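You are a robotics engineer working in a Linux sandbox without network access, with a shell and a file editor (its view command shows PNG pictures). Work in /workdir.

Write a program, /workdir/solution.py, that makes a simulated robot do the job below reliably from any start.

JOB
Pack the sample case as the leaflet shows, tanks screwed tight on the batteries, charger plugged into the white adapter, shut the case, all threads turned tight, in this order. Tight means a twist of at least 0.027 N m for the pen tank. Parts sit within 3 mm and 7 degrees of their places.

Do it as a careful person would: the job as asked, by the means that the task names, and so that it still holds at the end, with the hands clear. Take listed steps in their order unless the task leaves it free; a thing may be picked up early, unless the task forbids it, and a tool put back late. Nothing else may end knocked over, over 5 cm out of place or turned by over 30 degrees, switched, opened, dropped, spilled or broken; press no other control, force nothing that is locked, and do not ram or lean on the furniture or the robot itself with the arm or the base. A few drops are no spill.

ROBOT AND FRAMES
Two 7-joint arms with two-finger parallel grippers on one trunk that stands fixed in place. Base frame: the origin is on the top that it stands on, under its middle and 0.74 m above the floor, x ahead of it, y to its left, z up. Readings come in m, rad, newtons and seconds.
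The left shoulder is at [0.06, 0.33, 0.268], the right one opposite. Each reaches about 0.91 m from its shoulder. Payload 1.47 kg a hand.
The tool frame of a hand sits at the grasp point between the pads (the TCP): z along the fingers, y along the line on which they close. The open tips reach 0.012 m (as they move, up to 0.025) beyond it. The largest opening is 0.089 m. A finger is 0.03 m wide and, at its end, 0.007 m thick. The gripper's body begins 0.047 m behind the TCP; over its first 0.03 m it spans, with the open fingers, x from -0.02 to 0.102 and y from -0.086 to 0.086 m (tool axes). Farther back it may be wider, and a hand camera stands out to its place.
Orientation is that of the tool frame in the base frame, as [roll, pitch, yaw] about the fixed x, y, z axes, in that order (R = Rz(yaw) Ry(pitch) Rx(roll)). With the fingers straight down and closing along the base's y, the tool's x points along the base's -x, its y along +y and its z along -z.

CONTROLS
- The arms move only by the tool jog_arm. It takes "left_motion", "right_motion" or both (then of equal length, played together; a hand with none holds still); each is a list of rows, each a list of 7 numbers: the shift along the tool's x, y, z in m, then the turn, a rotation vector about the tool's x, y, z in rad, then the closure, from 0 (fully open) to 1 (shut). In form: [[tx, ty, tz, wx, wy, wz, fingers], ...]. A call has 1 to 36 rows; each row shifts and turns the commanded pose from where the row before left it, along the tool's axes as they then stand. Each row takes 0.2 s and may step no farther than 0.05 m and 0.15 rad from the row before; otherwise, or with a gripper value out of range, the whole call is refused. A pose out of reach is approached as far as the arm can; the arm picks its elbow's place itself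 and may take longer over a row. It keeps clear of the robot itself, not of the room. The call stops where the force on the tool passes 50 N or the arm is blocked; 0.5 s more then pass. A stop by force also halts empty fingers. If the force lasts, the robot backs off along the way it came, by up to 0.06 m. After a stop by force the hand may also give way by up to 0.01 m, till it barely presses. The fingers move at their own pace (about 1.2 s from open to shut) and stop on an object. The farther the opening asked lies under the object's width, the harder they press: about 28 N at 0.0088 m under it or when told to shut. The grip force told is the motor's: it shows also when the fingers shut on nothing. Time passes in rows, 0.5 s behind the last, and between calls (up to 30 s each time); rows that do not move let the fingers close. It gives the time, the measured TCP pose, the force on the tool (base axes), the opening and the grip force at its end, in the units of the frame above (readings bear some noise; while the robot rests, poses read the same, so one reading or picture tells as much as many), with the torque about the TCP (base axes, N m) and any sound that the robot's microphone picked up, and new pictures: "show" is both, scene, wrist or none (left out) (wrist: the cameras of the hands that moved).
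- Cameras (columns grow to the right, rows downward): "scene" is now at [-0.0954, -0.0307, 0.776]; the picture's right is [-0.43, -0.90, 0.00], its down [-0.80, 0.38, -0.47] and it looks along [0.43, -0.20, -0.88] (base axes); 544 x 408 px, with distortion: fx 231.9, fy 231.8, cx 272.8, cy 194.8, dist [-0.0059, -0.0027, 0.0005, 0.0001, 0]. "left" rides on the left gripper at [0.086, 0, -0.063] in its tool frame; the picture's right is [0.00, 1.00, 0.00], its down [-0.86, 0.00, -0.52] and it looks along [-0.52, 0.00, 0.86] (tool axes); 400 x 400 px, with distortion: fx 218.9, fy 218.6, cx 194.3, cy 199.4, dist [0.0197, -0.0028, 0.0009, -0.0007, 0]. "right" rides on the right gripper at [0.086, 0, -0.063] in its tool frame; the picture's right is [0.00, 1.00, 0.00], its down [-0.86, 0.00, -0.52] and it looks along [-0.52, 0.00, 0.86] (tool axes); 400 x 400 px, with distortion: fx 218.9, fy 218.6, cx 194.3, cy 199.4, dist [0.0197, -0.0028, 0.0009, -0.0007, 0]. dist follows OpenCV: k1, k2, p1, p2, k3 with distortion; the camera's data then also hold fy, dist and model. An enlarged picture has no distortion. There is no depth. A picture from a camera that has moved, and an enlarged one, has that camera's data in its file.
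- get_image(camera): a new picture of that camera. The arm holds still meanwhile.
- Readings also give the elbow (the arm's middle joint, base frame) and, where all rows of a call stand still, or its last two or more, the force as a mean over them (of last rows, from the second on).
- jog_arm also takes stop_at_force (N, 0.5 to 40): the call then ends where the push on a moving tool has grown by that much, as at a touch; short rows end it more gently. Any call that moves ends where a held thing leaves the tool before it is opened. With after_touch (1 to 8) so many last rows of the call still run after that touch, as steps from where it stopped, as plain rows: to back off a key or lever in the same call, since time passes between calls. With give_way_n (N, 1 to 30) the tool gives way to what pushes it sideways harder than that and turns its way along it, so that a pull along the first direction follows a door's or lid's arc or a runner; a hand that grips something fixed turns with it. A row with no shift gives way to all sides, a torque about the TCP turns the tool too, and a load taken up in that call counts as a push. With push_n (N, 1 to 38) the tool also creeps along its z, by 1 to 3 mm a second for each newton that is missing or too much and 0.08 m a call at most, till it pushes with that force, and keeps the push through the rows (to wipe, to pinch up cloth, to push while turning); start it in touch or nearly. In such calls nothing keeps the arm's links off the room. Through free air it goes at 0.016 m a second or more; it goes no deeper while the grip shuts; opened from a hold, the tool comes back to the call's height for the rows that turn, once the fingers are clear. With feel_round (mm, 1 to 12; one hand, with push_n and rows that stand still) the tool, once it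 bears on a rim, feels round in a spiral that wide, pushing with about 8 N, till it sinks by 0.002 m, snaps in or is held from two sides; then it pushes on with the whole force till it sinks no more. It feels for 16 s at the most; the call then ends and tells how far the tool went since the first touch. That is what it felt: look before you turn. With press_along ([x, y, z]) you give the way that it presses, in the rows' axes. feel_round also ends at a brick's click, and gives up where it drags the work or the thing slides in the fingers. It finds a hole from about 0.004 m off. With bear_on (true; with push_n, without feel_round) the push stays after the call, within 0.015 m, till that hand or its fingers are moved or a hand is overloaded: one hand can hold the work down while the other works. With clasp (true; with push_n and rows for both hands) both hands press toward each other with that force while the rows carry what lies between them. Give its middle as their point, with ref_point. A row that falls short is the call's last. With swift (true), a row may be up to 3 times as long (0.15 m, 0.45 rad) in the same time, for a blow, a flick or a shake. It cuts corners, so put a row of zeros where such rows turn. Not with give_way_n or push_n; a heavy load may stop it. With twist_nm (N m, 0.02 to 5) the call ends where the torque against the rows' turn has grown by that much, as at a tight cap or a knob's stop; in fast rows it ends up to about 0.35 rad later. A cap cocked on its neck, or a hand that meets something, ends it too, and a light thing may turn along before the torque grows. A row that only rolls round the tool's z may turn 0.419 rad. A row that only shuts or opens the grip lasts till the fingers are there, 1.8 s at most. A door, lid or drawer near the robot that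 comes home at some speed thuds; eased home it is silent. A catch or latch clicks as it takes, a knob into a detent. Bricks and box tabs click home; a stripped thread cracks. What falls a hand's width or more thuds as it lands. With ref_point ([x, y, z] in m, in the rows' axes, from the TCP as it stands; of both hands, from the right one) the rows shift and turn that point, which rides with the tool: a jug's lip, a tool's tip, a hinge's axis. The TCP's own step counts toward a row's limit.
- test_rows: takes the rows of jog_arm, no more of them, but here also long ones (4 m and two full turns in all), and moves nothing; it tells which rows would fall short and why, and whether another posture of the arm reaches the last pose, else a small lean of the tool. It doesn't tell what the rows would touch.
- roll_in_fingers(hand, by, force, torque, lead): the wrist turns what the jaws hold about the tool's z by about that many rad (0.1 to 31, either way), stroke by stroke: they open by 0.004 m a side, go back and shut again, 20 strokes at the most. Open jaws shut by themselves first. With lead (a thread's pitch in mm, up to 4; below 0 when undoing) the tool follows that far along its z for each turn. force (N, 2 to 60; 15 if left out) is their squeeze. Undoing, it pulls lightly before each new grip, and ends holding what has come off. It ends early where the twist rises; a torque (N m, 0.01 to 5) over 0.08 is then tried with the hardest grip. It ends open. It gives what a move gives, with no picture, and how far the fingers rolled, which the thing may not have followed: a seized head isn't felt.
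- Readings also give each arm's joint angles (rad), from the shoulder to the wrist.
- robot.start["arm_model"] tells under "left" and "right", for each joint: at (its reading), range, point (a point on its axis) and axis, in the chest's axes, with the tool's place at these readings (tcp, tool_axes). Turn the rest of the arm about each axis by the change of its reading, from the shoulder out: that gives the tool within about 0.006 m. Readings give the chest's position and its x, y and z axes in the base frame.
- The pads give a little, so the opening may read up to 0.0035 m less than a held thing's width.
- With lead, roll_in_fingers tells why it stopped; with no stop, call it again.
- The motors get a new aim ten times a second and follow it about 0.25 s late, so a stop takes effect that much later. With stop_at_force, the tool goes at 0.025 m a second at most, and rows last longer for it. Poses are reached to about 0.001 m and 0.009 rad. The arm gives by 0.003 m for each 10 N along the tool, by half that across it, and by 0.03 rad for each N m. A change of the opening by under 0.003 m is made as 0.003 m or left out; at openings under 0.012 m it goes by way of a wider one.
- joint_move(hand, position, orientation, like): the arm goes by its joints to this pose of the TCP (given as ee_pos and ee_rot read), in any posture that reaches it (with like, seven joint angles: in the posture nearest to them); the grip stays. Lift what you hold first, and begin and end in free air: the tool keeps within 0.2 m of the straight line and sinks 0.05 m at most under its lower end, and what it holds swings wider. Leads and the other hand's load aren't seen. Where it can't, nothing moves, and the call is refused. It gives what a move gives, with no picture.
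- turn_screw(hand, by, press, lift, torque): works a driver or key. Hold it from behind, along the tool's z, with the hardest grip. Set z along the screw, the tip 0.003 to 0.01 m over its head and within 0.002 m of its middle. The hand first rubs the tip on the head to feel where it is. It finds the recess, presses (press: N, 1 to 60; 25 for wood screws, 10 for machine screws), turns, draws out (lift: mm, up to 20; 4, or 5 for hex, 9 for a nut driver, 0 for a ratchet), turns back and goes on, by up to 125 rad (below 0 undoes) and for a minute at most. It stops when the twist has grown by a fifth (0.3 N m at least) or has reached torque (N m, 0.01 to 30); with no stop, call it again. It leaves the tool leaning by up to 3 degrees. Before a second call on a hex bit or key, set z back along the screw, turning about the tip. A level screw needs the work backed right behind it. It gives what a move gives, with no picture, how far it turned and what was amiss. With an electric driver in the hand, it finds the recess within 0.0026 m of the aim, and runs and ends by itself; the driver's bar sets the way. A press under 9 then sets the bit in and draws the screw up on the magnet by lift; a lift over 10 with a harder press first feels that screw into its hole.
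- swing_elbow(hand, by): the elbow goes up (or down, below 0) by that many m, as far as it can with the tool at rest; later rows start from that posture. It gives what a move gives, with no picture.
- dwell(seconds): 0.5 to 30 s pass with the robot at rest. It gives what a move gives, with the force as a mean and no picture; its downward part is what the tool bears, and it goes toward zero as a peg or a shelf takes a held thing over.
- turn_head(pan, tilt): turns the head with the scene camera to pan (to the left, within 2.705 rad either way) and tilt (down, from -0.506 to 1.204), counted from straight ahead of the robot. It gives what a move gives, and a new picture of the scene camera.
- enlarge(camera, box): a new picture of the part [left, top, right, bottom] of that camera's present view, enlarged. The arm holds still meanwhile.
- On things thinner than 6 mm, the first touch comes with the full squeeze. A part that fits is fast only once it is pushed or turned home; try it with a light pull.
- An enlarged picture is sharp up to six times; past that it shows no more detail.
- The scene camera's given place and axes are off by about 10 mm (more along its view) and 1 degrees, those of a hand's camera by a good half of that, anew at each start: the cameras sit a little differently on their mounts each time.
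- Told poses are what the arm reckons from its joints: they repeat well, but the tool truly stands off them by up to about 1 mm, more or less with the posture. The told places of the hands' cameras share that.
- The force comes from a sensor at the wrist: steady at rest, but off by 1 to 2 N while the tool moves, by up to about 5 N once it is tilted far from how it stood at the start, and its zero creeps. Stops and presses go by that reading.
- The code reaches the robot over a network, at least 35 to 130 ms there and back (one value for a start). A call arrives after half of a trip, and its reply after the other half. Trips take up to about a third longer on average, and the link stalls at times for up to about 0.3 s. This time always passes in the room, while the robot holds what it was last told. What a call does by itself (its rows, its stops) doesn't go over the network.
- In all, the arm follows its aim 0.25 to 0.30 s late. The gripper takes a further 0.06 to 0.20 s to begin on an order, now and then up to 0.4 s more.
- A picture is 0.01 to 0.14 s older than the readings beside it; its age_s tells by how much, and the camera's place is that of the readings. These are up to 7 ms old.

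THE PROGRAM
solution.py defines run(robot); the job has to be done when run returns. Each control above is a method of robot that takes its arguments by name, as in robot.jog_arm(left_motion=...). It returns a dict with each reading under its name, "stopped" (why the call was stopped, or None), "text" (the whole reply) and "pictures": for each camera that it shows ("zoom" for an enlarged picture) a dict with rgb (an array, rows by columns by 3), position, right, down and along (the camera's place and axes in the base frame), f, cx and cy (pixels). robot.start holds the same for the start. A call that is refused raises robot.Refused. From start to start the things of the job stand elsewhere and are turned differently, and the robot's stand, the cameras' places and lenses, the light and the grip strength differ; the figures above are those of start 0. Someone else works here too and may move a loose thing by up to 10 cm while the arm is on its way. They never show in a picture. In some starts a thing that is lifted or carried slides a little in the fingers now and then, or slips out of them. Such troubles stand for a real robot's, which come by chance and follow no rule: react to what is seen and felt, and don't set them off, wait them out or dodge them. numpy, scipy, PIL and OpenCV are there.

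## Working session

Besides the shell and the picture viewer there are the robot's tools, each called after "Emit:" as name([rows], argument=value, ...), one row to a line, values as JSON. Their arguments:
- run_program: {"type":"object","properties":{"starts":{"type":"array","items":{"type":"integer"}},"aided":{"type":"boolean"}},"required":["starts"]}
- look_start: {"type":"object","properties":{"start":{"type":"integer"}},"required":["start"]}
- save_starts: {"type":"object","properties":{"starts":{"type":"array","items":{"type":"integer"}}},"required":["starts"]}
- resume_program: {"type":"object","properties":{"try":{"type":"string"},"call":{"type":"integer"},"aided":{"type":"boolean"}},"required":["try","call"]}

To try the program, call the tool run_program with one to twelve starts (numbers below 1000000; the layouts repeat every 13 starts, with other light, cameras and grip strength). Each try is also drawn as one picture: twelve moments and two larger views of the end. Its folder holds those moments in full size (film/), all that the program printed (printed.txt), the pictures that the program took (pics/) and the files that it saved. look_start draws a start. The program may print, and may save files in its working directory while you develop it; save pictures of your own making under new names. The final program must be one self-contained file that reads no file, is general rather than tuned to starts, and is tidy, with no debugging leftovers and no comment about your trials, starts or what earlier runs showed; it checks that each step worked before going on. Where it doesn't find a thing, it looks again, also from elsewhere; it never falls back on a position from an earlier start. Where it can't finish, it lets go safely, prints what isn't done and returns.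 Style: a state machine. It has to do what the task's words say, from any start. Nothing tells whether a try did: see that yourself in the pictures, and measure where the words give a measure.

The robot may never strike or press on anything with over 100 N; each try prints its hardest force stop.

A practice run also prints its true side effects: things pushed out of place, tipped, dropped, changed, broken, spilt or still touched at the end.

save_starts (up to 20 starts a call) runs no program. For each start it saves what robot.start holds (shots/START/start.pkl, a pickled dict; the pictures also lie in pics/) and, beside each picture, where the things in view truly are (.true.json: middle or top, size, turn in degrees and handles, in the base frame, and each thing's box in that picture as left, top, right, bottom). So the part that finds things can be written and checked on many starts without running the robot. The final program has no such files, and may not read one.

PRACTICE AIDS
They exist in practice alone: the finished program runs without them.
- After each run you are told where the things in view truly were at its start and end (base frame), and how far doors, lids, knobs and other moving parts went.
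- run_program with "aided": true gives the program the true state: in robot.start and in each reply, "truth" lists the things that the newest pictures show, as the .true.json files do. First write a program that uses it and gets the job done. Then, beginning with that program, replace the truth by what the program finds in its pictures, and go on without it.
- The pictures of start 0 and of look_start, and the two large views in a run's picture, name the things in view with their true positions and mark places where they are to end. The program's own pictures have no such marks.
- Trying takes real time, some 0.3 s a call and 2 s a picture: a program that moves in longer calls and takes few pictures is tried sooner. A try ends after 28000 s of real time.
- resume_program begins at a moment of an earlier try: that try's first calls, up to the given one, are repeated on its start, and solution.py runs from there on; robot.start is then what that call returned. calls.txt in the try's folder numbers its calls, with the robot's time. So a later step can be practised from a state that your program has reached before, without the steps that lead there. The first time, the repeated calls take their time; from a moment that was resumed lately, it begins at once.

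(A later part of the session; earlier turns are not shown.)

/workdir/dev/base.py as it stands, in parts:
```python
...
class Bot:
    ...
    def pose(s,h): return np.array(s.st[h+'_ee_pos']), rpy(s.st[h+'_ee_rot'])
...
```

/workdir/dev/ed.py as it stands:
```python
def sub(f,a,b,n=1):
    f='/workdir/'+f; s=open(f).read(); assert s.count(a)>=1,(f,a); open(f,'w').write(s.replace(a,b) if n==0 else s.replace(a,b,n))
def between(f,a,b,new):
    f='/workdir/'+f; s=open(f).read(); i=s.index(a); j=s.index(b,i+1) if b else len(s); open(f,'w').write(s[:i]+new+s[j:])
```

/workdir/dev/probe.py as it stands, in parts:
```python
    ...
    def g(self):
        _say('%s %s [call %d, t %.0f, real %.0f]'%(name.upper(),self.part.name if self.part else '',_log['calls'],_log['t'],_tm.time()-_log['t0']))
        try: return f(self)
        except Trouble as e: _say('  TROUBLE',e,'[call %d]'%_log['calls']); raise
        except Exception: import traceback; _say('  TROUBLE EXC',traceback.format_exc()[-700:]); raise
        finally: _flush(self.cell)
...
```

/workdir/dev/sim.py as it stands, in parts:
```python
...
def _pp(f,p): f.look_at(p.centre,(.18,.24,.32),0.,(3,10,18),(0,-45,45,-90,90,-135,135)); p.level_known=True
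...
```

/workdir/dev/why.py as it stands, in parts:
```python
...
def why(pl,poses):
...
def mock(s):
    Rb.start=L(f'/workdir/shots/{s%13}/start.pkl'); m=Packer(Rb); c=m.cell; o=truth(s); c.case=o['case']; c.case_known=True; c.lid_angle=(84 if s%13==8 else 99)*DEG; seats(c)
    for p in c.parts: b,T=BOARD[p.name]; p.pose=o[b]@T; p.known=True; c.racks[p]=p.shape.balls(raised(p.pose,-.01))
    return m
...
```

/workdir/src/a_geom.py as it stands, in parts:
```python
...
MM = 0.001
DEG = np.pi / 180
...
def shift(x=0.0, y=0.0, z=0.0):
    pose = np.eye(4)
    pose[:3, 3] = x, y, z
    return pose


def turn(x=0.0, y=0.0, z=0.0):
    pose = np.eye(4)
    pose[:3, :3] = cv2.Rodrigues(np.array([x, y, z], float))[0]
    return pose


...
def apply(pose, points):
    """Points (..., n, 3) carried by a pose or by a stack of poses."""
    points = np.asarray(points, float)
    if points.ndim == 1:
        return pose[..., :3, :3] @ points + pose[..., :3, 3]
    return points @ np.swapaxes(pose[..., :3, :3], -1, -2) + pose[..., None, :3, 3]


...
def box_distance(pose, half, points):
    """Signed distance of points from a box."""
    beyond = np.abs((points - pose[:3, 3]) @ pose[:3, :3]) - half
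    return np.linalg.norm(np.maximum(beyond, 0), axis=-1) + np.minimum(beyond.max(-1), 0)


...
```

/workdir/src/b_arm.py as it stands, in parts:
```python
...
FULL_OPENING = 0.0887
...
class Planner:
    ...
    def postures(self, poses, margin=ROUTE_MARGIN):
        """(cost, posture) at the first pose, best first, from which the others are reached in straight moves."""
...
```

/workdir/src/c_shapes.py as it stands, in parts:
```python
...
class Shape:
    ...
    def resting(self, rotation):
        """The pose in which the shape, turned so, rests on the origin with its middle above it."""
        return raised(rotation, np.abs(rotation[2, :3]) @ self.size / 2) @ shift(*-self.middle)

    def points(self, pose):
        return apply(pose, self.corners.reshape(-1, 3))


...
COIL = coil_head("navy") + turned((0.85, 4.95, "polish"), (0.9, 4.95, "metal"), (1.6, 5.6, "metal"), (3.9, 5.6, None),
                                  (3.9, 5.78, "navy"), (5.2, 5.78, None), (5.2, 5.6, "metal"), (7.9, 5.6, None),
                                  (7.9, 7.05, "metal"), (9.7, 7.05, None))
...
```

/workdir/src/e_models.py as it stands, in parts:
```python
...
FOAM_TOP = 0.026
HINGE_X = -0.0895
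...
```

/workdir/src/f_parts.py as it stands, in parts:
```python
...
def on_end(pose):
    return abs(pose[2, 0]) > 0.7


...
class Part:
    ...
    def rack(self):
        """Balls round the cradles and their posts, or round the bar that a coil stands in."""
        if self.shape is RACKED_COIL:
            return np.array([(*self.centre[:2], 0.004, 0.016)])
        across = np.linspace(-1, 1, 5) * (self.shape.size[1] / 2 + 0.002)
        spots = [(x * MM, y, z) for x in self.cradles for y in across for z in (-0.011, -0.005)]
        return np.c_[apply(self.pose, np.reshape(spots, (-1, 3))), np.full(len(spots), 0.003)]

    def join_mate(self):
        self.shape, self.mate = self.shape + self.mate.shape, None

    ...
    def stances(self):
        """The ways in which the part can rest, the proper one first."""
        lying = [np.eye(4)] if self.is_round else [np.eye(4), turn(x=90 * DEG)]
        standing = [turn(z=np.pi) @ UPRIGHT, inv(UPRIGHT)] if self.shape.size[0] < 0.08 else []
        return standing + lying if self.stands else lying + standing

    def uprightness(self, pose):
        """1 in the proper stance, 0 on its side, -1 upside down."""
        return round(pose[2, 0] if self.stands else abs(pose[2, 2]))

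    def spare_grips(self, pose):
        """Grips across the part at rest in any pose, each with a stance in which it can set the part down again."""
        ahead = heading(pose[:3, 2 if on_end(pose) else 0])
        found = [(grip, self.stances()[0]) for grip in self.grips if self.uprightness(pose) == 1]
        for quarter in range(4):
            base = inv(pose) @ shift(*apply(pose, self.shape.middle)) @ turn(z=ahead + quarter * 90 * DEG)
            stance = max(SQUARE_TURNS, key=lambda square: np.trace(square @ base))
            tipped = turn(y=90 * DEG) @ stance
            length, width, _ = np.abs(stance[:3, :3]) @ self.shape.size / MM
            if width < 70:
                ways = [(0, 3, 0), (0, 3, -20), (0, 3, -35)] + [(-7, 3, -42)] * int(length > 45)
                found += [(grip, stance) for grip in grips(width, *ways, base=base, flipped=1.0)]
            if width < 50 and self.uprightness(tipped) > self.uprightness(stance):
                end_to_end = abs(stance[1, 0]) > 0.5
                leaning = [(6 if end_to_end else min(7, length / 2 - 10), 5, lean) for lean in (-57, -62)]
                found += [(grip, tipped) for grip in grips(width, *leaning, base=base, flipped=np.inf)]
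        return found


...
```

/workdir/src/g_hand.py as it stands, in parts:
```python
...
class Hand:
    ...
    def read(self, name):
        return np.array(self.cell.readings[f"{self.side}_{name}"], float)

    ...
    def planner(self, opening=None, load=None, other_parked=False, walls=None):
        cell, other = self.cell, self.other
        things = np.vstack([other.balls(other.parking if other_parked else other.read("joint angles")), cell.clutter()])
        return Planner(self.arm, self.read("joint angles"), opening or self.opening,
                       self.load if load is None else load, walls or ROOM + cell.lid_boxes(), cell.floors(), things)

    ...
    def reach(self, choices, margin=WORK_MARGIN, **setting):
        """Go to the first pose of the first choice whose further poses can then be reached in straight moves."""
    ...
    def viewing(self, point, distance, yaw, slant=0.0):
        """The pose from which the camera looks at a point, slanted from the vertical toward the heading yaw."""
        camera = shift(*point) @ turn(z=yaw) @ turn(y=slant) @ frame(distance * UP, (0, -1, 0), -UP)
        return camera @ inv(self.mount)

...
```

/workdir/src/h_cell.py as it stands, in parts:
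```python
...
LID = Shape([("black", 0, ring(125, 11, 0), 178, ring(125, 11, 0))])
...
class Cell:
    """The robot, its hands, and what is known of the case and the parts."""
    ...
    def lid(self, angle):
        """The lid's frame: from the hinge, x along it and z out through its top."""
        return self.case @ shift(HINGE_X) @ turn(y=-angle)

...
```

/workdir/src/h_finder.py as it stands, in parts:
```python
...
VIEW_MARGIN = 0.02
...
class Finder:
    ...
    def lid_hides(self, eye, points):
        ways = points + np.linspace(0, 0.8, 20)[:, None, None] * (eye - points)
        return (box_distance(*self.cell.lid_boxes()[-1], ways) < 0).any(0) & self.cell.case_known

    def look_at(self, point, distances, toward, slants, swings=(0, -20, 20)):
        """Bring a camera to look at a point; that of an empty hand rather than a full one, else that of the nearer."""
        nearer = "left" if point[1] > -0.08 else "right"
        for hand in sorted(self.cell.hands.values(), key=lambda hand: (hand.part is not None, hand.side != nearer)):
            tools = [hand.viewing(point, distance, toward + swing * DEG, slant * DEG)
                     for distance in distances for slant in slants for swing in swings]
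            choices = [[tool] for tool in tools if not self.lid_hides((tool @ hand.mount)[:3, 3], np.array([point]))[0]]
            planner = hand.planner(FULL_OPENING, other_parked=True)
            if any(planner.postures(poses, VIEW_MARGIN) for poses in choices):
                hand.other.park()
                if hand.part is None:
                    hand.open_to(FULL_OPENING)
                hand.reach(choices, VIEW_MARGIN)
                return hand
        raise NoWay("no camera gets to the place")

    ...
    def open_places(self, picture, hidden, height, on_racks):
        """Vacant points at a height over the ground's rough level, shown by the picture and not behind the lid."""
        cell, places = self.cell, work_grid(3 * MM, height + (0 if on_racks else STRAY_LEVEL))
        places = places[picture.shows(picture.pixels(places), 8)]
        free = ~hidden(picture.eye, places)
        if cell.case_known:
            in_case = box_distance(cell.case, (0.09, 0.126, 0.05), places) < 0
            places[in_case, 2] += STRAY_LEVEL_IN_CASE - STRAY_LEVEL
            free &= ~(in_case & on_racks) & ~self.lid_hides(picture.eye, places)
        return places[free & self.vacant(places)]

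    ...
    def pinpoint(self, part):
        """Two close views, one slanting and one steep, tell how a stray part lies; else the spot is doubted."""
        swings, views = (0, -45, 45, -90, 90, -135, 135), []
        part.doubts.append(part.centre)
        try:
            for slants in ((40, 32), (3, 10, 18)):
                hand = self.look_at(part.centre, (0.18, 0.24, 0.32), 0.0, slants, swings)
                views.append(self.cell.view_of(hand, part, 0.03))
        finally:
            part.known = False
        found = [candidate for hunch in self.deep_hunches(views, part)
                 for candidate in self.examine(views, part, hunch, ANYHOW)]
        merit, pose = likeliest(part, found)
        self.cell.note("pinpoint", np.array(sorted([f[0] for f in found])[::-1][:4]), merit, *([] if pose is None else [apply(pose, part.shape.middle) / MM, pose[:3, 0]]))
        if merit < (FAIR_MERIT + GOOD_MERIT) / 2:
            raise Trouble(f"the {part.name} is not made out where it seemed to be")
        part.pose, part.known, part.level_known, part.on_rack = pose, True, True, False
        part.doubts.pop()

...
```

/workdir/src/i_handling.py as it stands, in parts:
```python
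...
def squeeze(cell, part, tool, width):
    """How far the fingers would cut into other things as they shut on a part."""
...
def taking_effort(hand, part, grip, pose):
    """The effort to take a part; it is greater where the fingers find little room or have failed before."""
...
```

```bash
cd /workdir && cat src/j_pens.py | sed -n 200,295p; grep -n "MERIT *=" -A1 src/*.py; grep -n "MERIT, " src/d_vision.py src/e_models.py; cat dev/t49.py; cat dev/sim.py
```

```text
    for force in (18, 26):
        hand.move(raised(hand.aim, -0.018), 0.008, stop_at_force=force)
        cell.note("pushed", apply(inv(socket), hand.held[:3, 3]) / MM, hand.read("wrist_force"), cell.sounds)
        if cell.sounds or hand.held[2, 3] - socket[2, 3] < MM:
            charger.join_mate()
            return lift(hand)
    raise Trouble("the plug does not go home")


# ---------------------------------------------------------------- the lid

PUSH_POINT = 0.158
LID_ARC = np.r_[111:20:-3, 20:1:-1] * DEG
LOW_LID, ROOMY_LID, WIDE_LID = 72 * DEG, 85 * DEG, 94 * DEG


def open_lid(cell):
    """Ease back a lid that leans over the rear pockets, with the edge of the shut fingers on its rim."""
    def pusher(angle, aside):
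        rim = apply(cell.lid(angle), (LID_LENGTH, aside, 0))
        leaning = pointing_down(heading(cell.case[:3, 0]), 105 * DEG - cell.lid_angle)
        return shift(*rim) @ leaning @ shift(0.0155, 0, 0.014 - finger_tip(0))

    angles = np.r_[cell.lid_angle - 10 * DEG, np.arange(WIDE_LID, cell.lid_angle - 2 * DEG, -1.5 * DEG)[::-1]]
    strokes = [[pusher(angle, aside) for angle in angles] for aside in (0.05, 0.09)]
    hand = cell.hands["left"]
    hand.other.park()
    hand.open_to(0)
    stroke = hand.reach(strokes, walls=ROOM)
    cell.lid_angle, cell.case_known = None, False
    hand.follow(stroke[1:], stop_at_force=6)
    cell.note("opened", hand.read("wrist_force"))
    hand.back_out()


def lid_pusher(cell, angle, lean, aside, gap=0.0):
    """The pose in which a rounded corner of the shut fingers lies on the lid's top, or their edge on its rim."""
    into = max(angle + lean - 90 * DEG, 0)
    standoff = LID_THICKNESS + gap + (0.004 + (LID_LENGTH - PUSH_POINT) * np.sin(into)) / np.cos(into)
    corner = apply(cell.lid(angle), (PUSH_POINT, aside, standoff))
    return shift(*corner) @ pointing_down(heading(cell.case[:3, 0]), lean) @ shift(-0.012, 0, 0.004 - finger_tip(0))


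def lid_stroke(cell, lean, aside):
    """The poses from over the lid's back, down behind it and along its arc until it is shut."""
    behind = lid_pusher(cell, cell.lid_angle, lean, aside, 0.018)
    angles = *LID_ARC[LID_ARC < cell.lid_angle], 0.0
    return [raised(behind, 0.04), behind] + [lid_pusher(cell, angle, lean, aside) for angle in angles]


def choose_lid_stroke(cell):
    """The hand and the stroke that leave the most room; a push near the lid's middle is preferred."""
    options = []
    for hand in cell.hands.values():
        planner = hand.planner(MM, other_parked=True, walls=ROOM)
        for lean, aside in itertools.product(np.array([20, 30, 40]) * DEG, (0, 0.05, 0.1)):
            stroke = lid_stroke(cell, lean, aside)
            options += [(cost + 6 * aside + lean, hand, stroke)
                        for cost, _ in planner.postures(stroke[:2] + stroke[2::4], CHOICE_MARGIN)[:1]]
    return [option[1:] for option in sorted(options, key=lambda option: option[0])]


def get_behind_lid(cell):
    """Bring the shut fingers of a hand to the lid's back; gives the hand and its poses along the lid's arc."""
    for hand, stroke in choose_lid_stroke(cell):
        hand.other.park()
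        hand.open_to(0)
        with suppress(NoWay):
            hand.reach([stroke[:2] + stroke[2::4]], walls=ROOM)
            cell.lid_angle = None
            hand.creep(stroke[1], "the back of the lid")
            return hand, stroke[2:]
    raise Trouble("no hand gets behind the lid")


def lower_lid(cell):
    """Ease the lid forward, so that a hand gets at what has fallen behind it."""
    count = np.sum((LID_ARC < cell.lid_angle) & (LID_ARC > LOW_LID - DEG))
    hand, arc = get_behind_lid(cell)
    hand.follow(arc[:count], stop_at_force=10)
    hand.back_out()


def shut_lid(cell):
    """Ease the lid down along its arc and press it home; the catch is heard and the height is felt."""
    hand, (*arc, shut) = get_behind_lid(cell)
    if not (arc and hand.follow(arc, stop_at_force=10)):
        hand.move(raised(shut, -0.006), 0.008, stop_at_force=10)
    gap = hand.tool[2, 3] - shut[2, 3]
    cell.note("lid", hand.side, apply(inv(cell.case), shut[:3, 3]), gap / MM, cell.sounds, hand.read("wrist_force"))
    lift(hand)
    if abs(gap) > 2.5 * MM or not any("click" in sound for sound in cell.sounds):
        raise Trouble("the lid did not shut")
    cell.lid_angle = 0.0


src/d_vision.py:233:GOOD_MERIT, FAIR_MERIT, SLIGHT_MERIT = 0.55, 0.33, 0.12
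src/d_vision.py-234-# How far a resting part is sought (in steps of 2 mm and 5 degrees), and how far it may then be fitted.
src/d_vision.py:233:GOOD_MERIT, FAIR_MERIT, SLIGHT_MERIT = 0.55, 0.33, 0.12
# where can a lying coil be taken / pinpointed?  t49.py LAYOUT LID
exec(open('/workdir/dev/why.py').read())
Cell.note=lambda *a:0
s,lid=int(sys.argv[1]),float(sys.argv[2])
m=mock(s); c=m.cell; c.lid_angle=lid*DEG
for p in c.parts: p.on_rack=True; c.racks[p]=p.rack()
for p in c.items[:-1]:
    if p.mate: p.join_mate()
    p.packed=True
part=c.items[-1]; part.shape=COIL; part.on_rack=False
def can_view(pt,slants):
    for h in m.hands:
        pl=h.planner(FULL_OPENING,other_parked=True)
        for d in (.18,.24,.32):
            for sl in slants:
                for sw in (0,-45,45,-90,90,-135,135):
                    if pl.postures([h.viewing(pt,d,sw*DEG,sl*DEG)],VIEW_MARGIN): return True
    return False
print('case',c.case[:2,3],heading(c.case[:3,0])/DEG)
ys=np.arange(.2,-.5,-.05); print('      ',' '.join('%4.0f'%(y*100) for y in ys))
for x in (.2,.17,.14,.11,.08,.05,.02):
    row=''
    for y in ys:
        pt=np.array([x,y,0.])
        if box_distance(c.case@shift(-.012),(.11,.135,1),pt)<0: row+='   # '; continue
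        n=0
        for yaw in (20,110,200,290):
            part.pose=shift(*pt)@turn(z=yaw*DEG)@COIL.resting(np.eye(4))
            n+=any(taking_effort(h,part,g,part.pose)<6 for g,_ in part.spare_grips(part.pose) for h in m.hands)
        row+='   %d '%n
    print('%.2f  '%x,row,flush=True)
# offline kinematic mock: python3 dev/sim.py LAYOUTS [drop=NAME seed=N v=1]
exec(open('/workdir/dev/dv.py').read())
import traceback
OPT=dict(a.split('=') for a in sys.argv[1:] if '=' in a); V=int(OPT.get('v',0)); W={}
class Pic:
    def __init__(s,h): s.eye=(h.tool@h.mount)[:3,3]
class Fake:
    class Refused(Exception): pass
    def __init__(s,n):
        s.start=L(f'/workdir/shots/{n}/start.pkl'); s.arm={k:Arm(s.start,k) for k in('left','right')}; s.q={k:np.array(s.start[k+'_joint angles']) for k in s.arm}; s.w={k:FULL_OPENING for k in s.arm}; s.n=0; s.tools={k:toolof(s.start,k) for k in s.arm}
    def reply(s,k,**x):
        s.n+=1; T=s.tools[k]; h=W['m'].cell.hands[k]
        if h.part and h.part.name==OPT.get('drop','').replace('_',' ') and not W['dropped'] and T[2,3]>.07 and W['R'].random()<.35:
            p=h.part; p.shape=COIL if p.shape is RACKED_COIL else p.shape; R=W['R']; st=p.stances(); st=st[int(OPT['st'])] if 'st' in OPT else st[R.integers(len(st))]
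            for _ in range(99):
                at=T[:3,3]*(1,1,0)+np.r_[R.normal(0,.04,2),0]; at[2]=.026*(box_distance(W['case'],(.09,.126,1),at)<0)
                P=shift(*at)@turn(z=R.uniform(-np.pi,np.pi))@p.shape.resting(st); c=p.shape.balls(P)
                if (ball_distance(W['m'].cell.clutter(p),c[:,:3])>c[:,3]+.004).all() and .12<at[0]<.43 and apply(inv(W['case']),at)[0]>-.07 or abs(apply(inv(W['case']),at)[1])>.17 and .12<at[0]<.43 and (ball_distance(W['m'].cell.clutter(p),c[:,:3])>c[:,3]+.004).all(): break
            if 'at' in OPT: at=np.array(eval(OPT['at']),float); at=apply(W['case'],at) if 'rel' in OPT else at; P=shift(*at)@turn(z=R.uniform(-np.pi,np.pi))@p.shape.resting(st)
            W['true'][p]=P; W['dropped']=True; s.w[k]=0.; W['log'].append('DROP(%.2f %.2f %.2f x=%s)'%(*at,P[:3,0].round(1)))
        return {k+'_ee_pos':T[:3,3].copy(),k+'_ee_rot':Rotation.from_matrix(T[:3,:3]).as_euler('xyz'),k+'_joint angles':s.q[k],k+'_grip_width':s.w[k],'stopped':None,**x}
    def jog_arm(s,**a):
        k='left' if 'left_motion' in a else 'right'; h=W['m'].cell.hands[k]; x={}
        for r in a[k+'_motion']:
            assert np.linalg.norm(r[:3])<=.05 and np.linalg.norm(r[3:6])<=.15,r
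            s.tools[k]=s.tools[k]@nudge(np.eye(4),np.array(r[:6])); q,ok=s.arm[k].solve(s.tools[k],s.q[k][None],6); s.q[k]=q[0]
            if not ok[0]: x['out of reach']='mock'; s.tools[k]=s.arm[k].tool(q[0]); break
            s.w[k]=FULL_OPENING*(1-r[6]) if r[6]<1 else W.pop('width',s.w[k] if h.part else 0.)
        g=h.planner(walls=ROOM if W['state'] in('shut','open_lid','lower_lid') else None).clearance(s.q[k][None],True)[0]
        if g<W['gap'][0]: W['gap']=(g,W['state'],W['m'].part and W['m'].part.name)
        return s.reply(k,**x)
    def joint_move(s,hand,position,orientation,like):
        s.q[hand]=np.array(like); s.tools[hand]=toolof({'_ee_pos':position,'_ee_rot':orientation},''); W['moves']+=1; return s.reply(hand)
    def roll_in_fingers(s,hand,**a): return {**s.reply(hand),'stopped':'asked','fingers rolled':0.}
Cell.note=lambda self,*a: V and a[0] in('pick','detour','lid') and print('   ',*a)
Hand.look=lambda h,*a: Pic(h); Hand.overview=lambda h: Pic(h); Hand.calibrate=lambda h:0
Cell.measure_case=Cell.measure_held=lambda *a:0; Cell.sight=lambda c,p,h: h.held; check_seat=lambda *a:0; mark_contrast=lambda *a:1
def _mr(c,p,*a):
    p.known=close_by(p.pose@shift(*p.shape.middle),p.alike(W['true'][p],p.pose)@shift(*p.shape.middle),.012,9)
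    if not p.known: raise Trouble(p.name+' not where it was')
Cell.measure_resting=_mr
def _fc(f,p): f.cell.case=W['case']; f.cell.case_known=True; seats(f.cell)
def _pp(f,p): f.look_at(p.centre,(.18,.24,.32),0.,(3,10,18),(0,-45,45,-90,90,-135,135)); p.level_known=True
Finder.pinpoint=_pp
def _fp(f,views,m,on_racks=False):
    for p in f.missing():
        p.pose,p.known,p.level_known,p.on_rack=W['true'][p],True,on_racks,on_racks
        if on_racks: f.cell.racks[p]=p.rack()
def _nb(f,*a):
    o=W['o']; f.bare=(box_distance(o['L'],(.125,.11,1),f.table)>.005)&(box_distance(o['R'],(.125,.11,1),f.table)>.005)&(box_distance(o['case']@shift(-.03),(.12,.126,1),f.table)>.005)&(f.table[:,0]<.45)&(f.table[:,0]>.13)
def _fl(f):
    f.look_at(apply(f.cell.lid(75*DEG),(.12,0,0)),(.28,),heading(f.cell.case[:3,0]),(25,35)); f.cell.lid_angle=W['lid']
Finder.find_case,Finder.find_parts,Finder.note_bare,Finder.find_lid=_fc,_fp,_nb,_fl
_g=Hand.grasp
def _grasp(h,p,T,w): W['width']=w-.3*MM; _g(h,p,T,w)
Hand.grasp=_grasp
_r=Hand.release
def _rel(h,g): W['true'][h.part]=h.held; _r(h,g)
Hand.release=_rel
_mv=Hand.move
def _move(h,goal,speed=.1,**o):
    by=sys._getframe(1).f_code.co_name; f=o.get('stop_at_force'); back={'put_down':8,'place':1,'shut_lid':6}.get(by) if f else None
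    if by=='plug_in' and f and f>10: h.cell.sounds.append('snap'); back=14
    if by=='shut_lid' and f: h.cell.sounds.append('click')
    if by=='start_thread':
        if f: _mv(h,shift(*.004*h.held[:3,0])@goal); return True
    if back: _mv(h,raised(goal,back*MM)); return True
    return _mv(h,goal,speed,**o)
Hand.move=_move
PenShop.strain=lambda s,a,u,f,n: f
def _wrap(name):
    f=getattr(Packer,name)
    def g(self):
        W['state']=name; t=time.time()
        if name=='open_lid': W['lid']=92*DEG; W['log'].append('OPEN')
        if name=='lower_lid': W['lid']=72*DEG; W['log'].append('LOWER')
        if V: print(name.upper(),self.part and self.part.name)
        try: return f(self)
        except Trouble as e: W['log'].append(f'{name}!{e}'); raise
        except Exception: traceback.print_exc(); raise
        finally:
            if name=='pick':
                h=self.cell.holder(self.part); W['log'].append(self.part.name[:3]+':'+(h.side[0] if h else '-')+('*' if h and h.set_down else ''))
            if name=='put_down': W['log'].append('down')
            if time.time()-t>15: W['log'].append('[%s %.0fs]'%(name,time.time()-t))
    setattr(Packer,name,g)
for _s in State:
    if _s.name not in('PLAN','END'): _wrap(_s.name.lower())
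import io,contextlib
for s in [int(a) for a in sys.argv[1:] if '=' not in a]:
    t0=time.time(); r=Fake(s%13); m=Packer(r); o=truth(s); W.update(m=m,o=o,case=o['case'],lid=(72 if s%13==8 else 99)*DEG,log=[],gap=(1,),moves=0,dropped=False,R=np.random.default_rng(s+100*int(OPT.get('seed',0))),true={p:o[BOARD[p.name][0]]@BOARD[p.name][1] for p in m.cell.parts})
    if 'from' in OPT:
        c=m.cell; _fc(m.finder,0); _fp(m.finder,0,0,True); m.finder.note_bare(); W['lid']=98*DEG; m.surveyed=True
        for it in c.items:
            if it.name==OPT['from'].replace('_',' '): break
            if it.mate: it.mate.on_rack=False; it.join_mate()
            it.packed=True; it.on_rack=False
    with contextlib.redirect_stdout(sys.stdout if V else io.StringIO()): m.run()
    log=W['log']
    if 'drop' in OPT:
        k=next((i for i,x in enumerate(log) if x.startswith('DROP')),0); log=[x for i,x in enumerate(log) if i>=k and (i<k+7 or '!' in x)]
    print(s,'OK' if m.is_shut else 'FAIL',' '.join(log),'| gap %.0f %s'%(W['gap'][0]*1e3,W['gap'][1:]),'calls',r.n,'moves',W['moves'],'%.0fs'%(time.time()-t0),flush=True)
```

```bash
cd /workdir && cp -r src old/src_045 && cat > /tmp/e.py <<'EOF'
exec(open('dev/ed.py').read())
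sub('src/f_parts.py','''                ways = [(0, 3, 0), (0, 3, -20), (0, 3, -35)] + [(-7, 3, -42)] * int(length > 45)
''','''                by_near_end = [(-6 - length / 2, 5, lean) for lean in (0, -10) if length < 25]
                ways = [(0, 3, 0), (0, 3, -20), (0, 3, -35)] + [(-7, 3, -42)] * int(length > 45) + by_near_end
''')
sub('src/f_parts.py','''                end_to_end = abs(stance[1, 0]) > 0.5
                leaning = [(6 if end_to_end else min(7, length / 2 - 10), 5, lean) for lean in (-57, -62)]
''','''                end_to_end, slim = abs(stance[1, 0]) > 0.5, on_end(pose) and length < 20
                place = 6 if end_to_end or slim else min(7, length / 2 - 10)
                leaning = [(place, 8 if slim else 5, lean) for lean in (-57, -62)]
''')
EOF
python3 /tmp/e.py; cat dev/why.py; cat dev/mk.sh; cat dev/final.py; cat dev/t52.py
```

```text
exec(open('/workdir/dev/dv.py').read())
def why(pl,poses):
    f=pl.postures(poses,-.06)
    if not f: return 'unreachable'
    J=np.array([j for _,j in f]); E,g=pl.follow(J,poses); k=g.argmax(); out=[]
    for q in (J[k],E[k]):
        c,r=pl.arm.balls(q[None],pl.tool_balls); c=c[0]; a,b=pl.pairs
        own=np.linalg.norm(c[a]-c[b],axis=1)-r[a]-r[b]; out.append((own.min(),'own%d-%d'%(a[own.argmin()],b[own.argmin()])))
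        for n,d in [('wall%d'%i,box_distance(*w,c)) for i,w in enumerate(pl.walls)]+[('floor%d'%i,np.where(pl.tips,9,box_distance(*w,c))) for i,w in enumerate(pl.floors)]+[('things',np.where(pl.tips,9,ball_distance(pl.things,c)))]:
            d=np.where(pl.moving,d-r,9); out.append((d.min(),n+'/b%d'%(d.argmin()-len(LINK_BALLS))))
    return '%.0f '%(g[k]*1e3)+min(out)[1]
def mock(s):
    Rb.start=L(f'/workdir/shots/{s%13}/start.pkl'); m=Packer(Rb); c=m.cell; o=truth(s); c.case=o['case']; c.case_known=True; c.lid_angle=(84 if s%13==8 else 99)*DEG; seats(c)
    for p in c.parts: b,T=BOARD[p.name]; p.pose=o[b]@T; p.known=True; c.racks[p]=p.shape.balls(raised(p.pose,-.01))
    return m
def table(m,name,where,G=None):
    c=m.cell; p=next(p for p in c.parts if p.name==name); T=c.case@p.seat if where=='seat' else p.pose
    for h in m.hands:
        print('  ',name,where,h.side,[why(h.planner(g.width+2*PLAY,p.shape.balls(inv(g.pose)) if where=='seat' else NO_LOAD,True),[raised(T@g.pose,LIFT),T@g.pose]) for g in G or p.grips])
if sys.argv[0].endswith('why.py'):
    for s in sys.argv[3:]: print(s); table(mock(int(s)),sys.argv[1],sys.argv[2])
#!/bin/sh
cd /workdir; cat src/*.py "$@" > solution.py; python3 -m py_compile solution.py
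# clean build: src without the note(...) lines -> solution.py
import glob,re,py_compile
text=''.join(open(f).read() for f in sorted(glob.glob('/workdir/src/*.py')))
lines=[l for l in text.split('\n') if not re.match(r'\s*(self\.cell|self|cell)\.note\(',l)]
text='\n'.join(lines).rstrip()+'\n'
assert '.note(' not in text
open('/workdir/solution.py','w').write(text); py_compile.compile('/workdir/solution.py',doraise=True)
print(len(lines),'lines; too long:',[(i+1,len(l)) for i,l in enumerate(lines) if len(l)>120])
# search replay on single overviews: t52.py RUN NAME n...
exec(open('/workdir/dev/t29.py').read())
r,name=sys.argv[1],sys.argv[2].replace('_',' '); Cell.note=lambda *a:0
for n in map(int,sys.argv[3:]):
    d,p=view(r,n); c=cell_of(d); c.case_known=True; c.lid_angle=98*DEG; fd=Finder(c); part=next(q for q in c.parts if q.name==name); part.known=False
    part.shape=COIL if part.shape is RACKED_COIL else part.shape; v=(p,c.screen(margin=2*MM)); out=[]
    for k,st in enumerate(part.stances()):
        out+=[(m,k,apply(T,part.shape.middle)*1e3) for h in fd.hunches(*v,part,part.shape.resting(st),False) for m,_,T in fd.examine([v],part,h,ON_ITS_LEVEL)]
    print(n,[(round(float(m),2),k,x.round().astype(int).tolist()) for m,k,x in sorted(out,key=lambda o:-o[0])[:4]])
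```

```bash
cd /workdir && dev/mk.sh && cat > dev/t53.py <<'EOF'
# coil against the case's walls: best grip.  t53.py LAYOUT [stance]
exec(open('/workdir/dev/why.py').read())
Cell.note=lambda *a:0
s=int(sys.argv[1]); st=int(sys.argv[2]) if len(sys.argv)>2 else 2
m=mock(s); c=m.cell; c.lid_angle=98*DEG
for p in c.parts: p.on_rack=True; c.racks[p]=p.rack()
for p in c.items[:-1]:
    if p.mate: p.join_mate()
    p.packed=True
part=c.items[-1]; part.shape=COIL; part.on_rack=False
stance=part.stances()[st]
for wall,spots in (('left',[(x,.126,0,1) for x in (-.07,-.03,.02,.07)]),('front',[(.09,y,1,0) for y in (.1,0)])):
  for x,y,nx,ny in spots:
    row=''
    for yaw in ((0,20,45,70,90,135,160) if st==2 else (0,30,60)):
        n=np.array([nx,ny,0.]); T=turn(z=yaw*DEG)@COIL.resting(stance); pts=COIL.points(T); 
        at=np.array([x,y,-FOAM_TOP])+n*(.0005-(pts@n).min()); part.pose=c.case@shift(*at)@T
        poses=[part.pose]+[part.pose@turn(x=45*DEG)]*bool(on_end(part.pose))
        o=[(g.drawback+taking_effort(h,part,g,P)-3*part.uprightness(stn),squeeze(c,part,P@g.pose,g.width)/MM,g.width/MM,part.uprightness(stn)) for P in poses for g,stn in part.spare_grips(P) for h in m.hands]
        b=min(o); row+=' | %4.1f sq%4.1f w%2.0f u%d'%b
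    print(wall,'%5.2f %5.2f'%(x,y),row,flush=True)
EOF
(python3 dev/t53.py 1 > /tmp/a.txt &) ; python3 dev/t53.py 11; sleep 3; cat /tmp/a.txt
```

```text
left -0.07  0.13  |  4.4 sq 0.4 w21 u0 |  inf sq 0.4 w21 u0 |  6.0 sq 1.2 w14 u0 | -1.1 sq 0.2 w14 u1 |  4.4 sq 0.7 w14 u0 | 21.3 sq 6.0 w21 u0 |  5.5 sq 0.4 w21 u0
left -0.03  0.13  |  3.8 sq 0.4 w21 u0 | 26.3 sq 7.2 w21 u0 |  4.8 sq 1.2 w14 u0 | -1.0 sq 0.2 w14 u1 | -1.1 sq 0.2 w14 u1 | 21.2 sq 6.0 w21 u0 |  4.0 sq 0.4 w21 u0
left  0.02  0.13  |  3.6 sq 0.4 w21 u0 |  4.1 sq 0.4 w21 u0 |  4.8 sq 1.2 w14 u0 | -1.6 sq 0.2 w14 u1 | -1.0 sq 0.2 w14 u1 |  5.0 sq 1.2 w14 u0 |  4.0 sq 0.4 w21 u0
left  0.07  0.13  |  3.6 sq 0.4 w21 u0 |  4.1 sq 0.4 w21 u0 |  4.5 sq 1.2 w14 u0 | -1.6 sq 0.2 w14 u1 | -1.5 sq 0.2 w14 u1 |  4.9 sq 1.2 w14 u0 |  3.7 sq 0.4 w21 u0
front  0.09  0.10  | -1.4 sq 0.2 w14 u1 | -1.4 sq 0.2 w14 u1 |  4.6 sq 1.2 w14 u0 |  3.9 sq 0.4 w21 u0 |  3.5 sq 0.4 w21 u0 |  4.6 sq 0.8 w14 u0 |  3.7 sq 0.7 w14 u0
front  0.09  0.00  | -1.4 sq 0.2 w14 u1 | -1.5 sq 0.2 w14 u1 |  4.8 sq 1.2 w14 u0 |  4.2 sq 1.2 w21 u0 |  3.7 sq 1.0 w21 u0 |  4.7 sq 0.8 w14 u0 |  4.0 sq 1.3 w14 u0
left -0.07  0.13  |  4.4 sq 0.4 w21 u0 |  inf sq 0.4 w21 u0 |  6.1 sq 1.2 w14 u0 | -1.1 sq 0.2 w14 u1 |  4.4 sq 0.7 w14 u0 | 21.4 sq 6.0 w21 u0 |  5.6 sq 0.4 w21 u0
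left -0.03  0.13  |  3.8 sq 0.4 w21 u0 | 26.3 sq 7.2 w21 u0 |  4.8 sq 1.2 w14 u0 | -1.4 sq 0.2 w14 u1 | -0.8 sq 0.2 w14 u1 | 21.3 sq 6.0 w21 u0 |  4.0 sq 0.4 w21 u0
left  0.02  0.13  |  3.6 sq 0.4 w21 u0 |  4.1 sq 0.4 w21 u0 |  4.8 sq 1.2 w14 u0 | -1.5 sq 0.2 w14 u1 | -1.2 sq 0.2 w14 u1 |  5.0 sq 1.2 w14 u0 |  4.0 sq 0.4 w21 u0
left  0.07  0.13  |  3.6 sq 0.4 w21 u0 |  4.1 sq 0.4 w21 u0 |  4.5 sq 1.2 w14 u0 | -1.6 sq 0.2 w14 u1 | -1.5 sq 0.2 w14 u1 |  5.0 sq 1.2 w14 u0 |  3.8 sq 0.4 w21 u0
front  0.09  0.10  | -1.4 sq 0.2 w14 u1 | -1.8 sq 0.2 w14 u1 |  4.6 sq 1.2 w14 u0 |  3.9 sq 0.4 w21 u0 |  3.5 sq 0.4 w21 u0 |  4.5 sq 0.8 w14 u0 |  3.7 sq 0.7 w14 u0
front  0.09  0.00  | -1.4 sq 0.2 w14 u1 | -1.5 sq 0.2 w14 u1 |  4.8 sq 1.2 w14 u0 |  4.2 sq 1.2 w21 u0 |  3.5 sq 0.4 w21 u0 |  4.7 sq 0.8 w14 u0 |  4.0 sq 1.3 w14 u0
```

```bash
cd /workdir && grep -n "HINGE_X *=" src/*.py; cat > /tmp/e.py <<'EOF'
exec(open('dev/ed.py').read())
sub('src/h_finder.py','''        """Vacant points at a height over the ground's rough level, shown by the picture and not behind the lid."""
''','''        """Vacant points at a height over the ground's rough level that the picture shows, clear of lid and hinge."""
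''')
sub('src/h_finder.py','''            free &= ~(in_case & on_racks) & ~self.lid_hides(picture.eye, places)
''','''            on_hinge = box_distance(cell.case @ shift(HINGE_X - 0.009), (0.015, 0.126, 0.05), places) < 0
            free &= ~(in_case & on_racks) & ~on_hinge & ~self.lid_hides(picture.eye, places)
''')
sub('dev/sim.py','''def _pp(f,p): f.look_at(p.centre,(.18,.24,.32),0.,(3,10,18),(0,-45,45,-90,90,-135,135)); p.level_known=True''','''def _pp(f,p): [f.look_at(p.centre,(.18,.24,.32),0.,sl,(0,-45,45,-90,90,-135,135)) for sl in ((40,32),(3,10,18))]; p.level_known=True''')
EOF
python3 /tmp/e.py; dev/mk.sh; (for at in -0.15,0.1,-0.026 -0.13,0.05,-0.026; do timeout 280 python3 dev/sim.py 1 3 6 9 drop=coil_2 from=coil_2 st=2 at=$at rel=1; done > /tmp/a.txt &) ; for at in -0.15,-0.05,-0.026 -0.18,0.0,-0.026; do timeout 280 python3 dev/sim.py 1 3 6 9 drop=coil_2 from=coil_2 st=2 at=$at rel=1; done | cut -c1-330; cut -c1-330 /tmp/a.txt
```

```text
src/e_models.py:10:HINGE_X = -0.0895
1 FAIL DROP(0.12 -0.34 0.00 x=[-0.5  0.9  0. ]) place!the coil 2 slipped out of the right hand LOWER pinpoint!no camera gets to the place pinpoint!no camera gets to the place pinpoint!no camera gets to the place pinpoint!no camera gets to the place pinpoint!no camera gets to the place pinpoint!no camera gets to the place pinpoin
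3 FAIL DROP(0.13 -0.28 0.00 x=[-1.  -0.2  0. ]) pick!the coil 2 slipped out of the left hand coi:- LOWER pick!no grip suits the coil 2 coi:- pinpoint!the right hand finds no free posture pinpoint!the right hand finds no free posture pinpoint!the right hand finds no free posture pinpoint!the right hand finds no free posture pinpo
6 FAIL DROP(0.17 -0.36 0.00 x=[ 0.5 -0.9  0. ]) place!the coil 2 slipped out of the right hand LOWER pinpoint!no camera gets to the place pinpoint!no camera gets to the place pinpoint!no camera gets to the place pinpoint!no camera gets to the place pinpoint!no camera gets to the place pinpoint!no camera gets to the place pinpoin
9 FAIL DROP(0.14 -0.27 0.00 x=[-0.9  0.5  0. ]) place!the coil 2 slipped out of the right hand LOWER pick!no grip suits the coil 2 coi:- pick!no grip suits the coil 2 coi:- pick!no grip suits the coil 2 pick!no grip suits the coil 2 pick!no grip suits the coil 2 pick!no grip suits the coil 2 pick!no grip suits the coil 2 pick!no
1 FAIL DROP(0.09 -0.30 0.00 x=[-0.5  0.9  0. ]) place!the coil 2 slipped out of the right hand LOWER pinpoint!the right hand finds no free posture pinpoint!the right hand finds no free posture pinpoint!the right hand finds no free posture pinpoint!the right hand finds no free posture pinpoint!the right hand finds no free posture
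1 OK DROP(0.11 -0.19 0.00 x=[-0.5  0.9  0. ]) place!the coil 2 slipped out of the right hand LOWER [pinpoint 23s] coi:l* down OPEN | gap 5 ('find_lid', 'coil 2') calls 180 moves 101 42s
3 OK DROP(0.14 -0.13 0.00 x=[-1.  -0.2  0. ]) pick!the coil 2 slipped out of the left hand coi:- LOWER coi:l* down OPEN | gap 14 ('put_down', 'coil 2') calls 198 moves 119 25s
1 FAIL DROP(0.14 -0.24 0.00 x=[-0.5  0.9  0. ]) place!the coil 2 slipped out of the right hand LOWER pinpoint!the right hand finds no free posture pinpoint!the right hand finds no free posture pinpoint!the right hand finds no free posture pinpoint!the right hand finds no free posture pinpoint!the right hand finds no free posture
```

```bash
cd /workdir && cat > dev/t54.py <<'EOF'
# feasible pinpoint views behind the lid: t54.py LAYOUT LID
exec(open('/workdir/dev/why.py').read())
Cell.note=lambda *a:0
s,lid=int(sys.argv[1]),float(sys.argv[2])
m=mock(s); c=m.cell; c.lid_angle=lid*DEG; f=m.finder
part=c.items[-1]; part.shape=COIL; part.on_rack=False
for rel in ((-.15,-.1),(-.15,-.05),(-.18,0),(-.13,.0),(-.15,.05),(-.15,.1)):
    pt=apply(c.case,(*rel,-.0195)); out=[]
    for h in m.hands:
        pl=h.planner(FULL_OPENING,other_parked=True); ok={}
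        for d in (.18,.24,.32):
            for sl in (3,10,18,25,32,40,50):
                for sw in (0,-45,45,-90,90,-135,135,180):
                    T=h.viewing(pt,d,sw*DEG,sl*DEG)
                    if not f.lid_hides((T@h.mount)[:3,3],np.array([pt]))[0] and pl.postures([T],VIEW_MARGIN): ok.setdefault(sl,set()).add(sw)
        out.append(h.side[0]+' '+' '.join('%d:%s'%(k,','.join(map(str,sorted(v)))) for k,v in sorted(ok.items())))
    n=0
    for yaw in (20,65,110,155):
        part.pose=shift(*pt[:2],0)@turn(z=yaw*DEG)@COIL.resting(np.eye(4))
        n+=any(taking_effort(h,part,g,part.pose)<8 for g,_ in part.spare_grips(part.pose) for h in m.hands)
    print(rel,pt[:2].round(2),'grips',n,' | '.join(out),flush=True)
EOF
pkill -f dev/sim.py; (python3 dev/t54.py 3 72 > /tmp/a.txt &) ; python3 dev/t54.py 6 72; sleep 8; cat /tmp/a.txt
```

```text
(-0.15, -0.1) [ 0.19 -0.41] grips 2 l 3:-135 | r 3:90,135,180 25:-90 32:-90 40:-135,-90,-45 50:-135,-90,-45
(-0.15, -0.05) [ 0.17 -0.36] grips 0 l  | r 40:-90 50:-90,-45
(-0.18, 0) [ 0.12 -0.33] grips 0 l  | r 50:-90,135
(-0.13, 0.0) [ 0.16 -0.31] grips 0 l  | r 3:-135 50:-90,135
(-0.15, 0.05) [ 0.12 -0.27] grips 0 l  | r 3:-135,-90 40:135 50:135
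(-0.15, 0.1) [ 0.1  -0.22] grips 2 l  | r 3:-135,-90,-45 32:135 40:90,135
(-0.15, -0.1) [ 0.12 -0.33] grips 0 l  | r 50:-90,-45,90,135
(-0.15, -0.05) [ 0.13 -0.28] grips 0 l  | r 40:135 50:90,135
(-0.18, 0) [ 0.1  -0.22] grips 4 l  | r 3:-135,-90,-45 10:-45 32:135 40:90,135 50:90,135
(-0.13, 0.0) [ 0.15 -0.23] grips 0 l 50:90 | r 3:-90,-45,180 10:-135 32:135 50:90
(-0.15, 0.05) [ 0.14 -0.18] grips 4 l 40:135 50:90 | r 3:-135,-90,0,180 10:-135,-90,-45,180 32:90 40:90,180 50:90,180
(-0.15, 0.1) [ 0.14 -0.13] grips 4 l 3:-135,180 10:-135 18:45,90,135,180 25:-135,90,135,180 32:180 50:45,90 | r 3:-135,-90,0,180 10:-135,-90,180 18:-135,-90,-45,135,180 25:-135,90,135,180 32:90,180 40:90,180 50:-135,45,90,180
```

```bash
cd /workdir && cat > /tmp/e.py <<'EOF'
exec(open('dev/ed.py').read())
sub('src/h_finder.py','''                hand.reach(choices, VIEW_MARGIN)
                return hand
''','''                with suppress(NoWay):
                    hand.reach(choices, VIEW_MARGIN)
                    return hand
''')
sub('src/h_finder.py','''(0, -45, 45, -90, 90, -135, 135), []''','''(0, -45, 45, -90, 90, -135, 135, 180), []''')
sub('src/h_finder.py','''((40, 32), (3, 10, 18))''','''((40, 32, 50), (3, 10, 18))''')
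sub('dev/sim.py','''(0,-45,45,-90,90,-135,135)) for sl in ((40,32),(3,10,18))]''','''(0,-45,45,-90,90,-135,135,180)) for sl in ((40,32,50),(3,10,18))]''')
EOF
python3 /tmp/e.py; ls runs | grep -E "start(0|13|26|39|52|65|78|104|117)$"; ls runs/040_start78 | head -20; ls runs/040_start78/film; tail -5 runs/040_start78/printed.txt
```

```text
003_start0
004_start0
005_start0
006_start0
007_start0
008_start0
009_start0
019_start13
026_start26
032_start39
036_start52
038_start65
040_start78
041_start104
042_start104
045_start117
calls.txt
film
film.png
log.txt
pics
printed.txt
solution.py
v001.pkl
v002.pkl
v003.pkl
v004.pkl
v005.pkl
v006.pkl
v007.pkl
v008.pkl
v009.pkl
v010.pkl
v011.pkl
v012.pkl
v013.pkl
00_0s.png
01_36s.png
02_84s.png
03_121s.png
04_153s.png
05_221s.png
06_335s.png
07_511s.png
08_635s.png
09_868s.png
10_1021s.png
11_1176s.png
PICK: the right hand did not get hold of the white battery
PLACE: the coil 1 slipped out of the left hand
The case is packed and shut.
```

View /workdir/runs/040_start78/film.png

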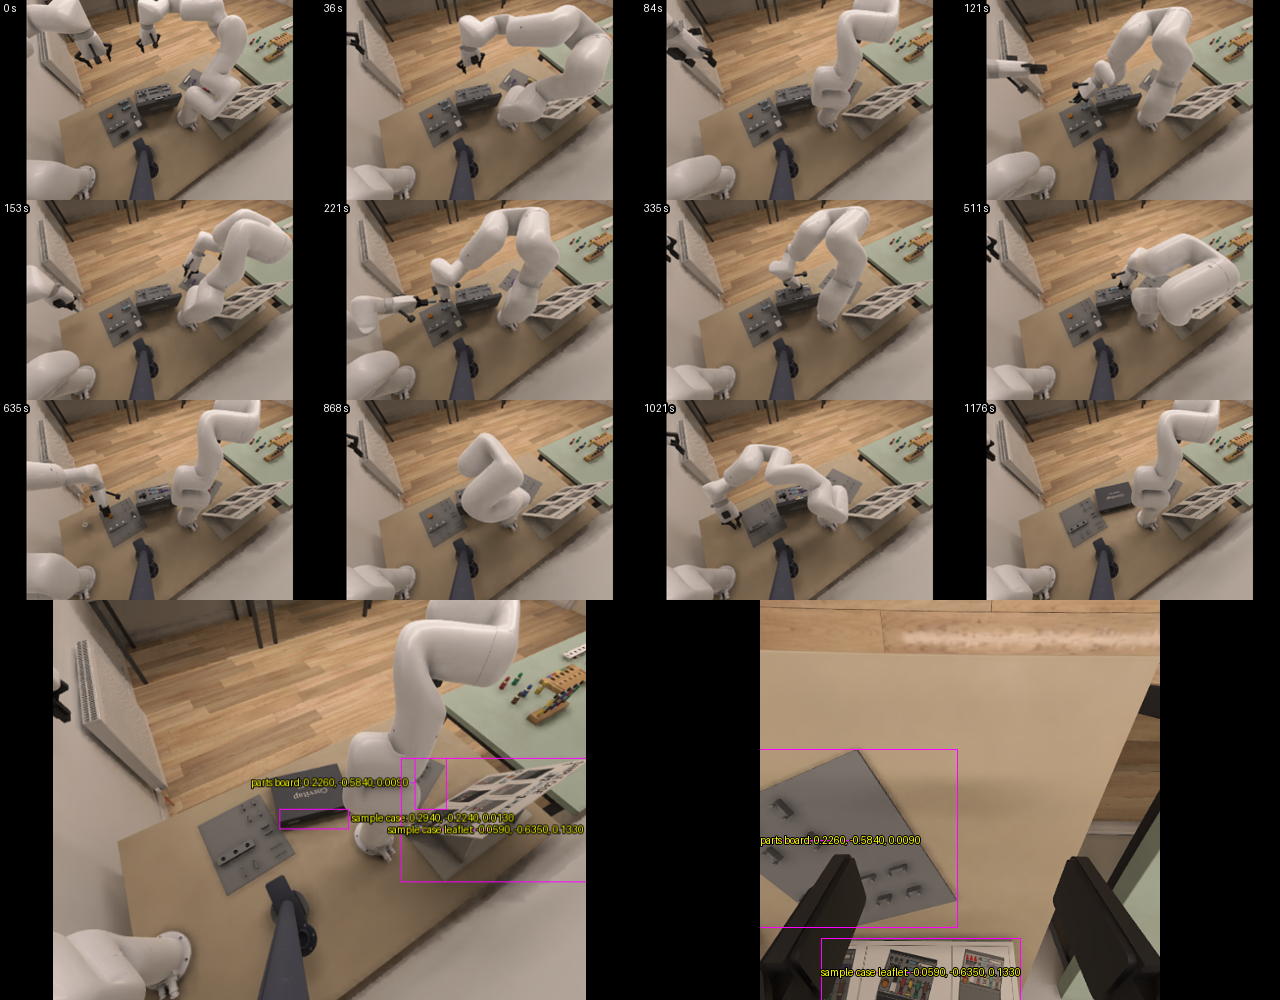

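```bash
cd /workdir && tail -12 runs/040_start78/log.txt | cut -c1-250; tail -8 runs/040_start78/calls.txt | cut -c1-200; tail -3 runs/045_start117/printed.txt | cut -c1-300
```

```text
    vanilla sample bottle [-40.23 -26.42  -0.04] -105.0 90
    cherry sample bottle [-40.7   10.69  -0.1 ] -105.0 90
    white mains adapter [-55.83  56.34   0.86] 76.0 90
    car adapter [27.33 78.25  0.69] 165.0 90
    spare coil [63.22 79.44  3.63] -12.0 0
    spare coil [ 62.65 105.14   3.59] 11.0 0
    spare coil [62.82 53.48  3.67] -12.0 0
    seal tin [-51.51  98.84   2.78] 78.0 0
    pen tank [62.57 -4.5  -1.24] -15.0 90
    pen tank [30.3  -3.7  -1.19] -15.0 90
    plug-in charger [-23.82  56.5    0.8 ] 76.0 90
FINISH coil 3 [call 711, t 1174, real 1254]
705 1150.9 s joint_move
706 1152.5 s joint_move
707 1155.0 s jog_arm
708 1167.4 s jog_arm
709 1169.8 s jog_arm
710 1172.2 s jog_arm
711 1173.8 s jog_arm
712 1175.6 s joint_move
```

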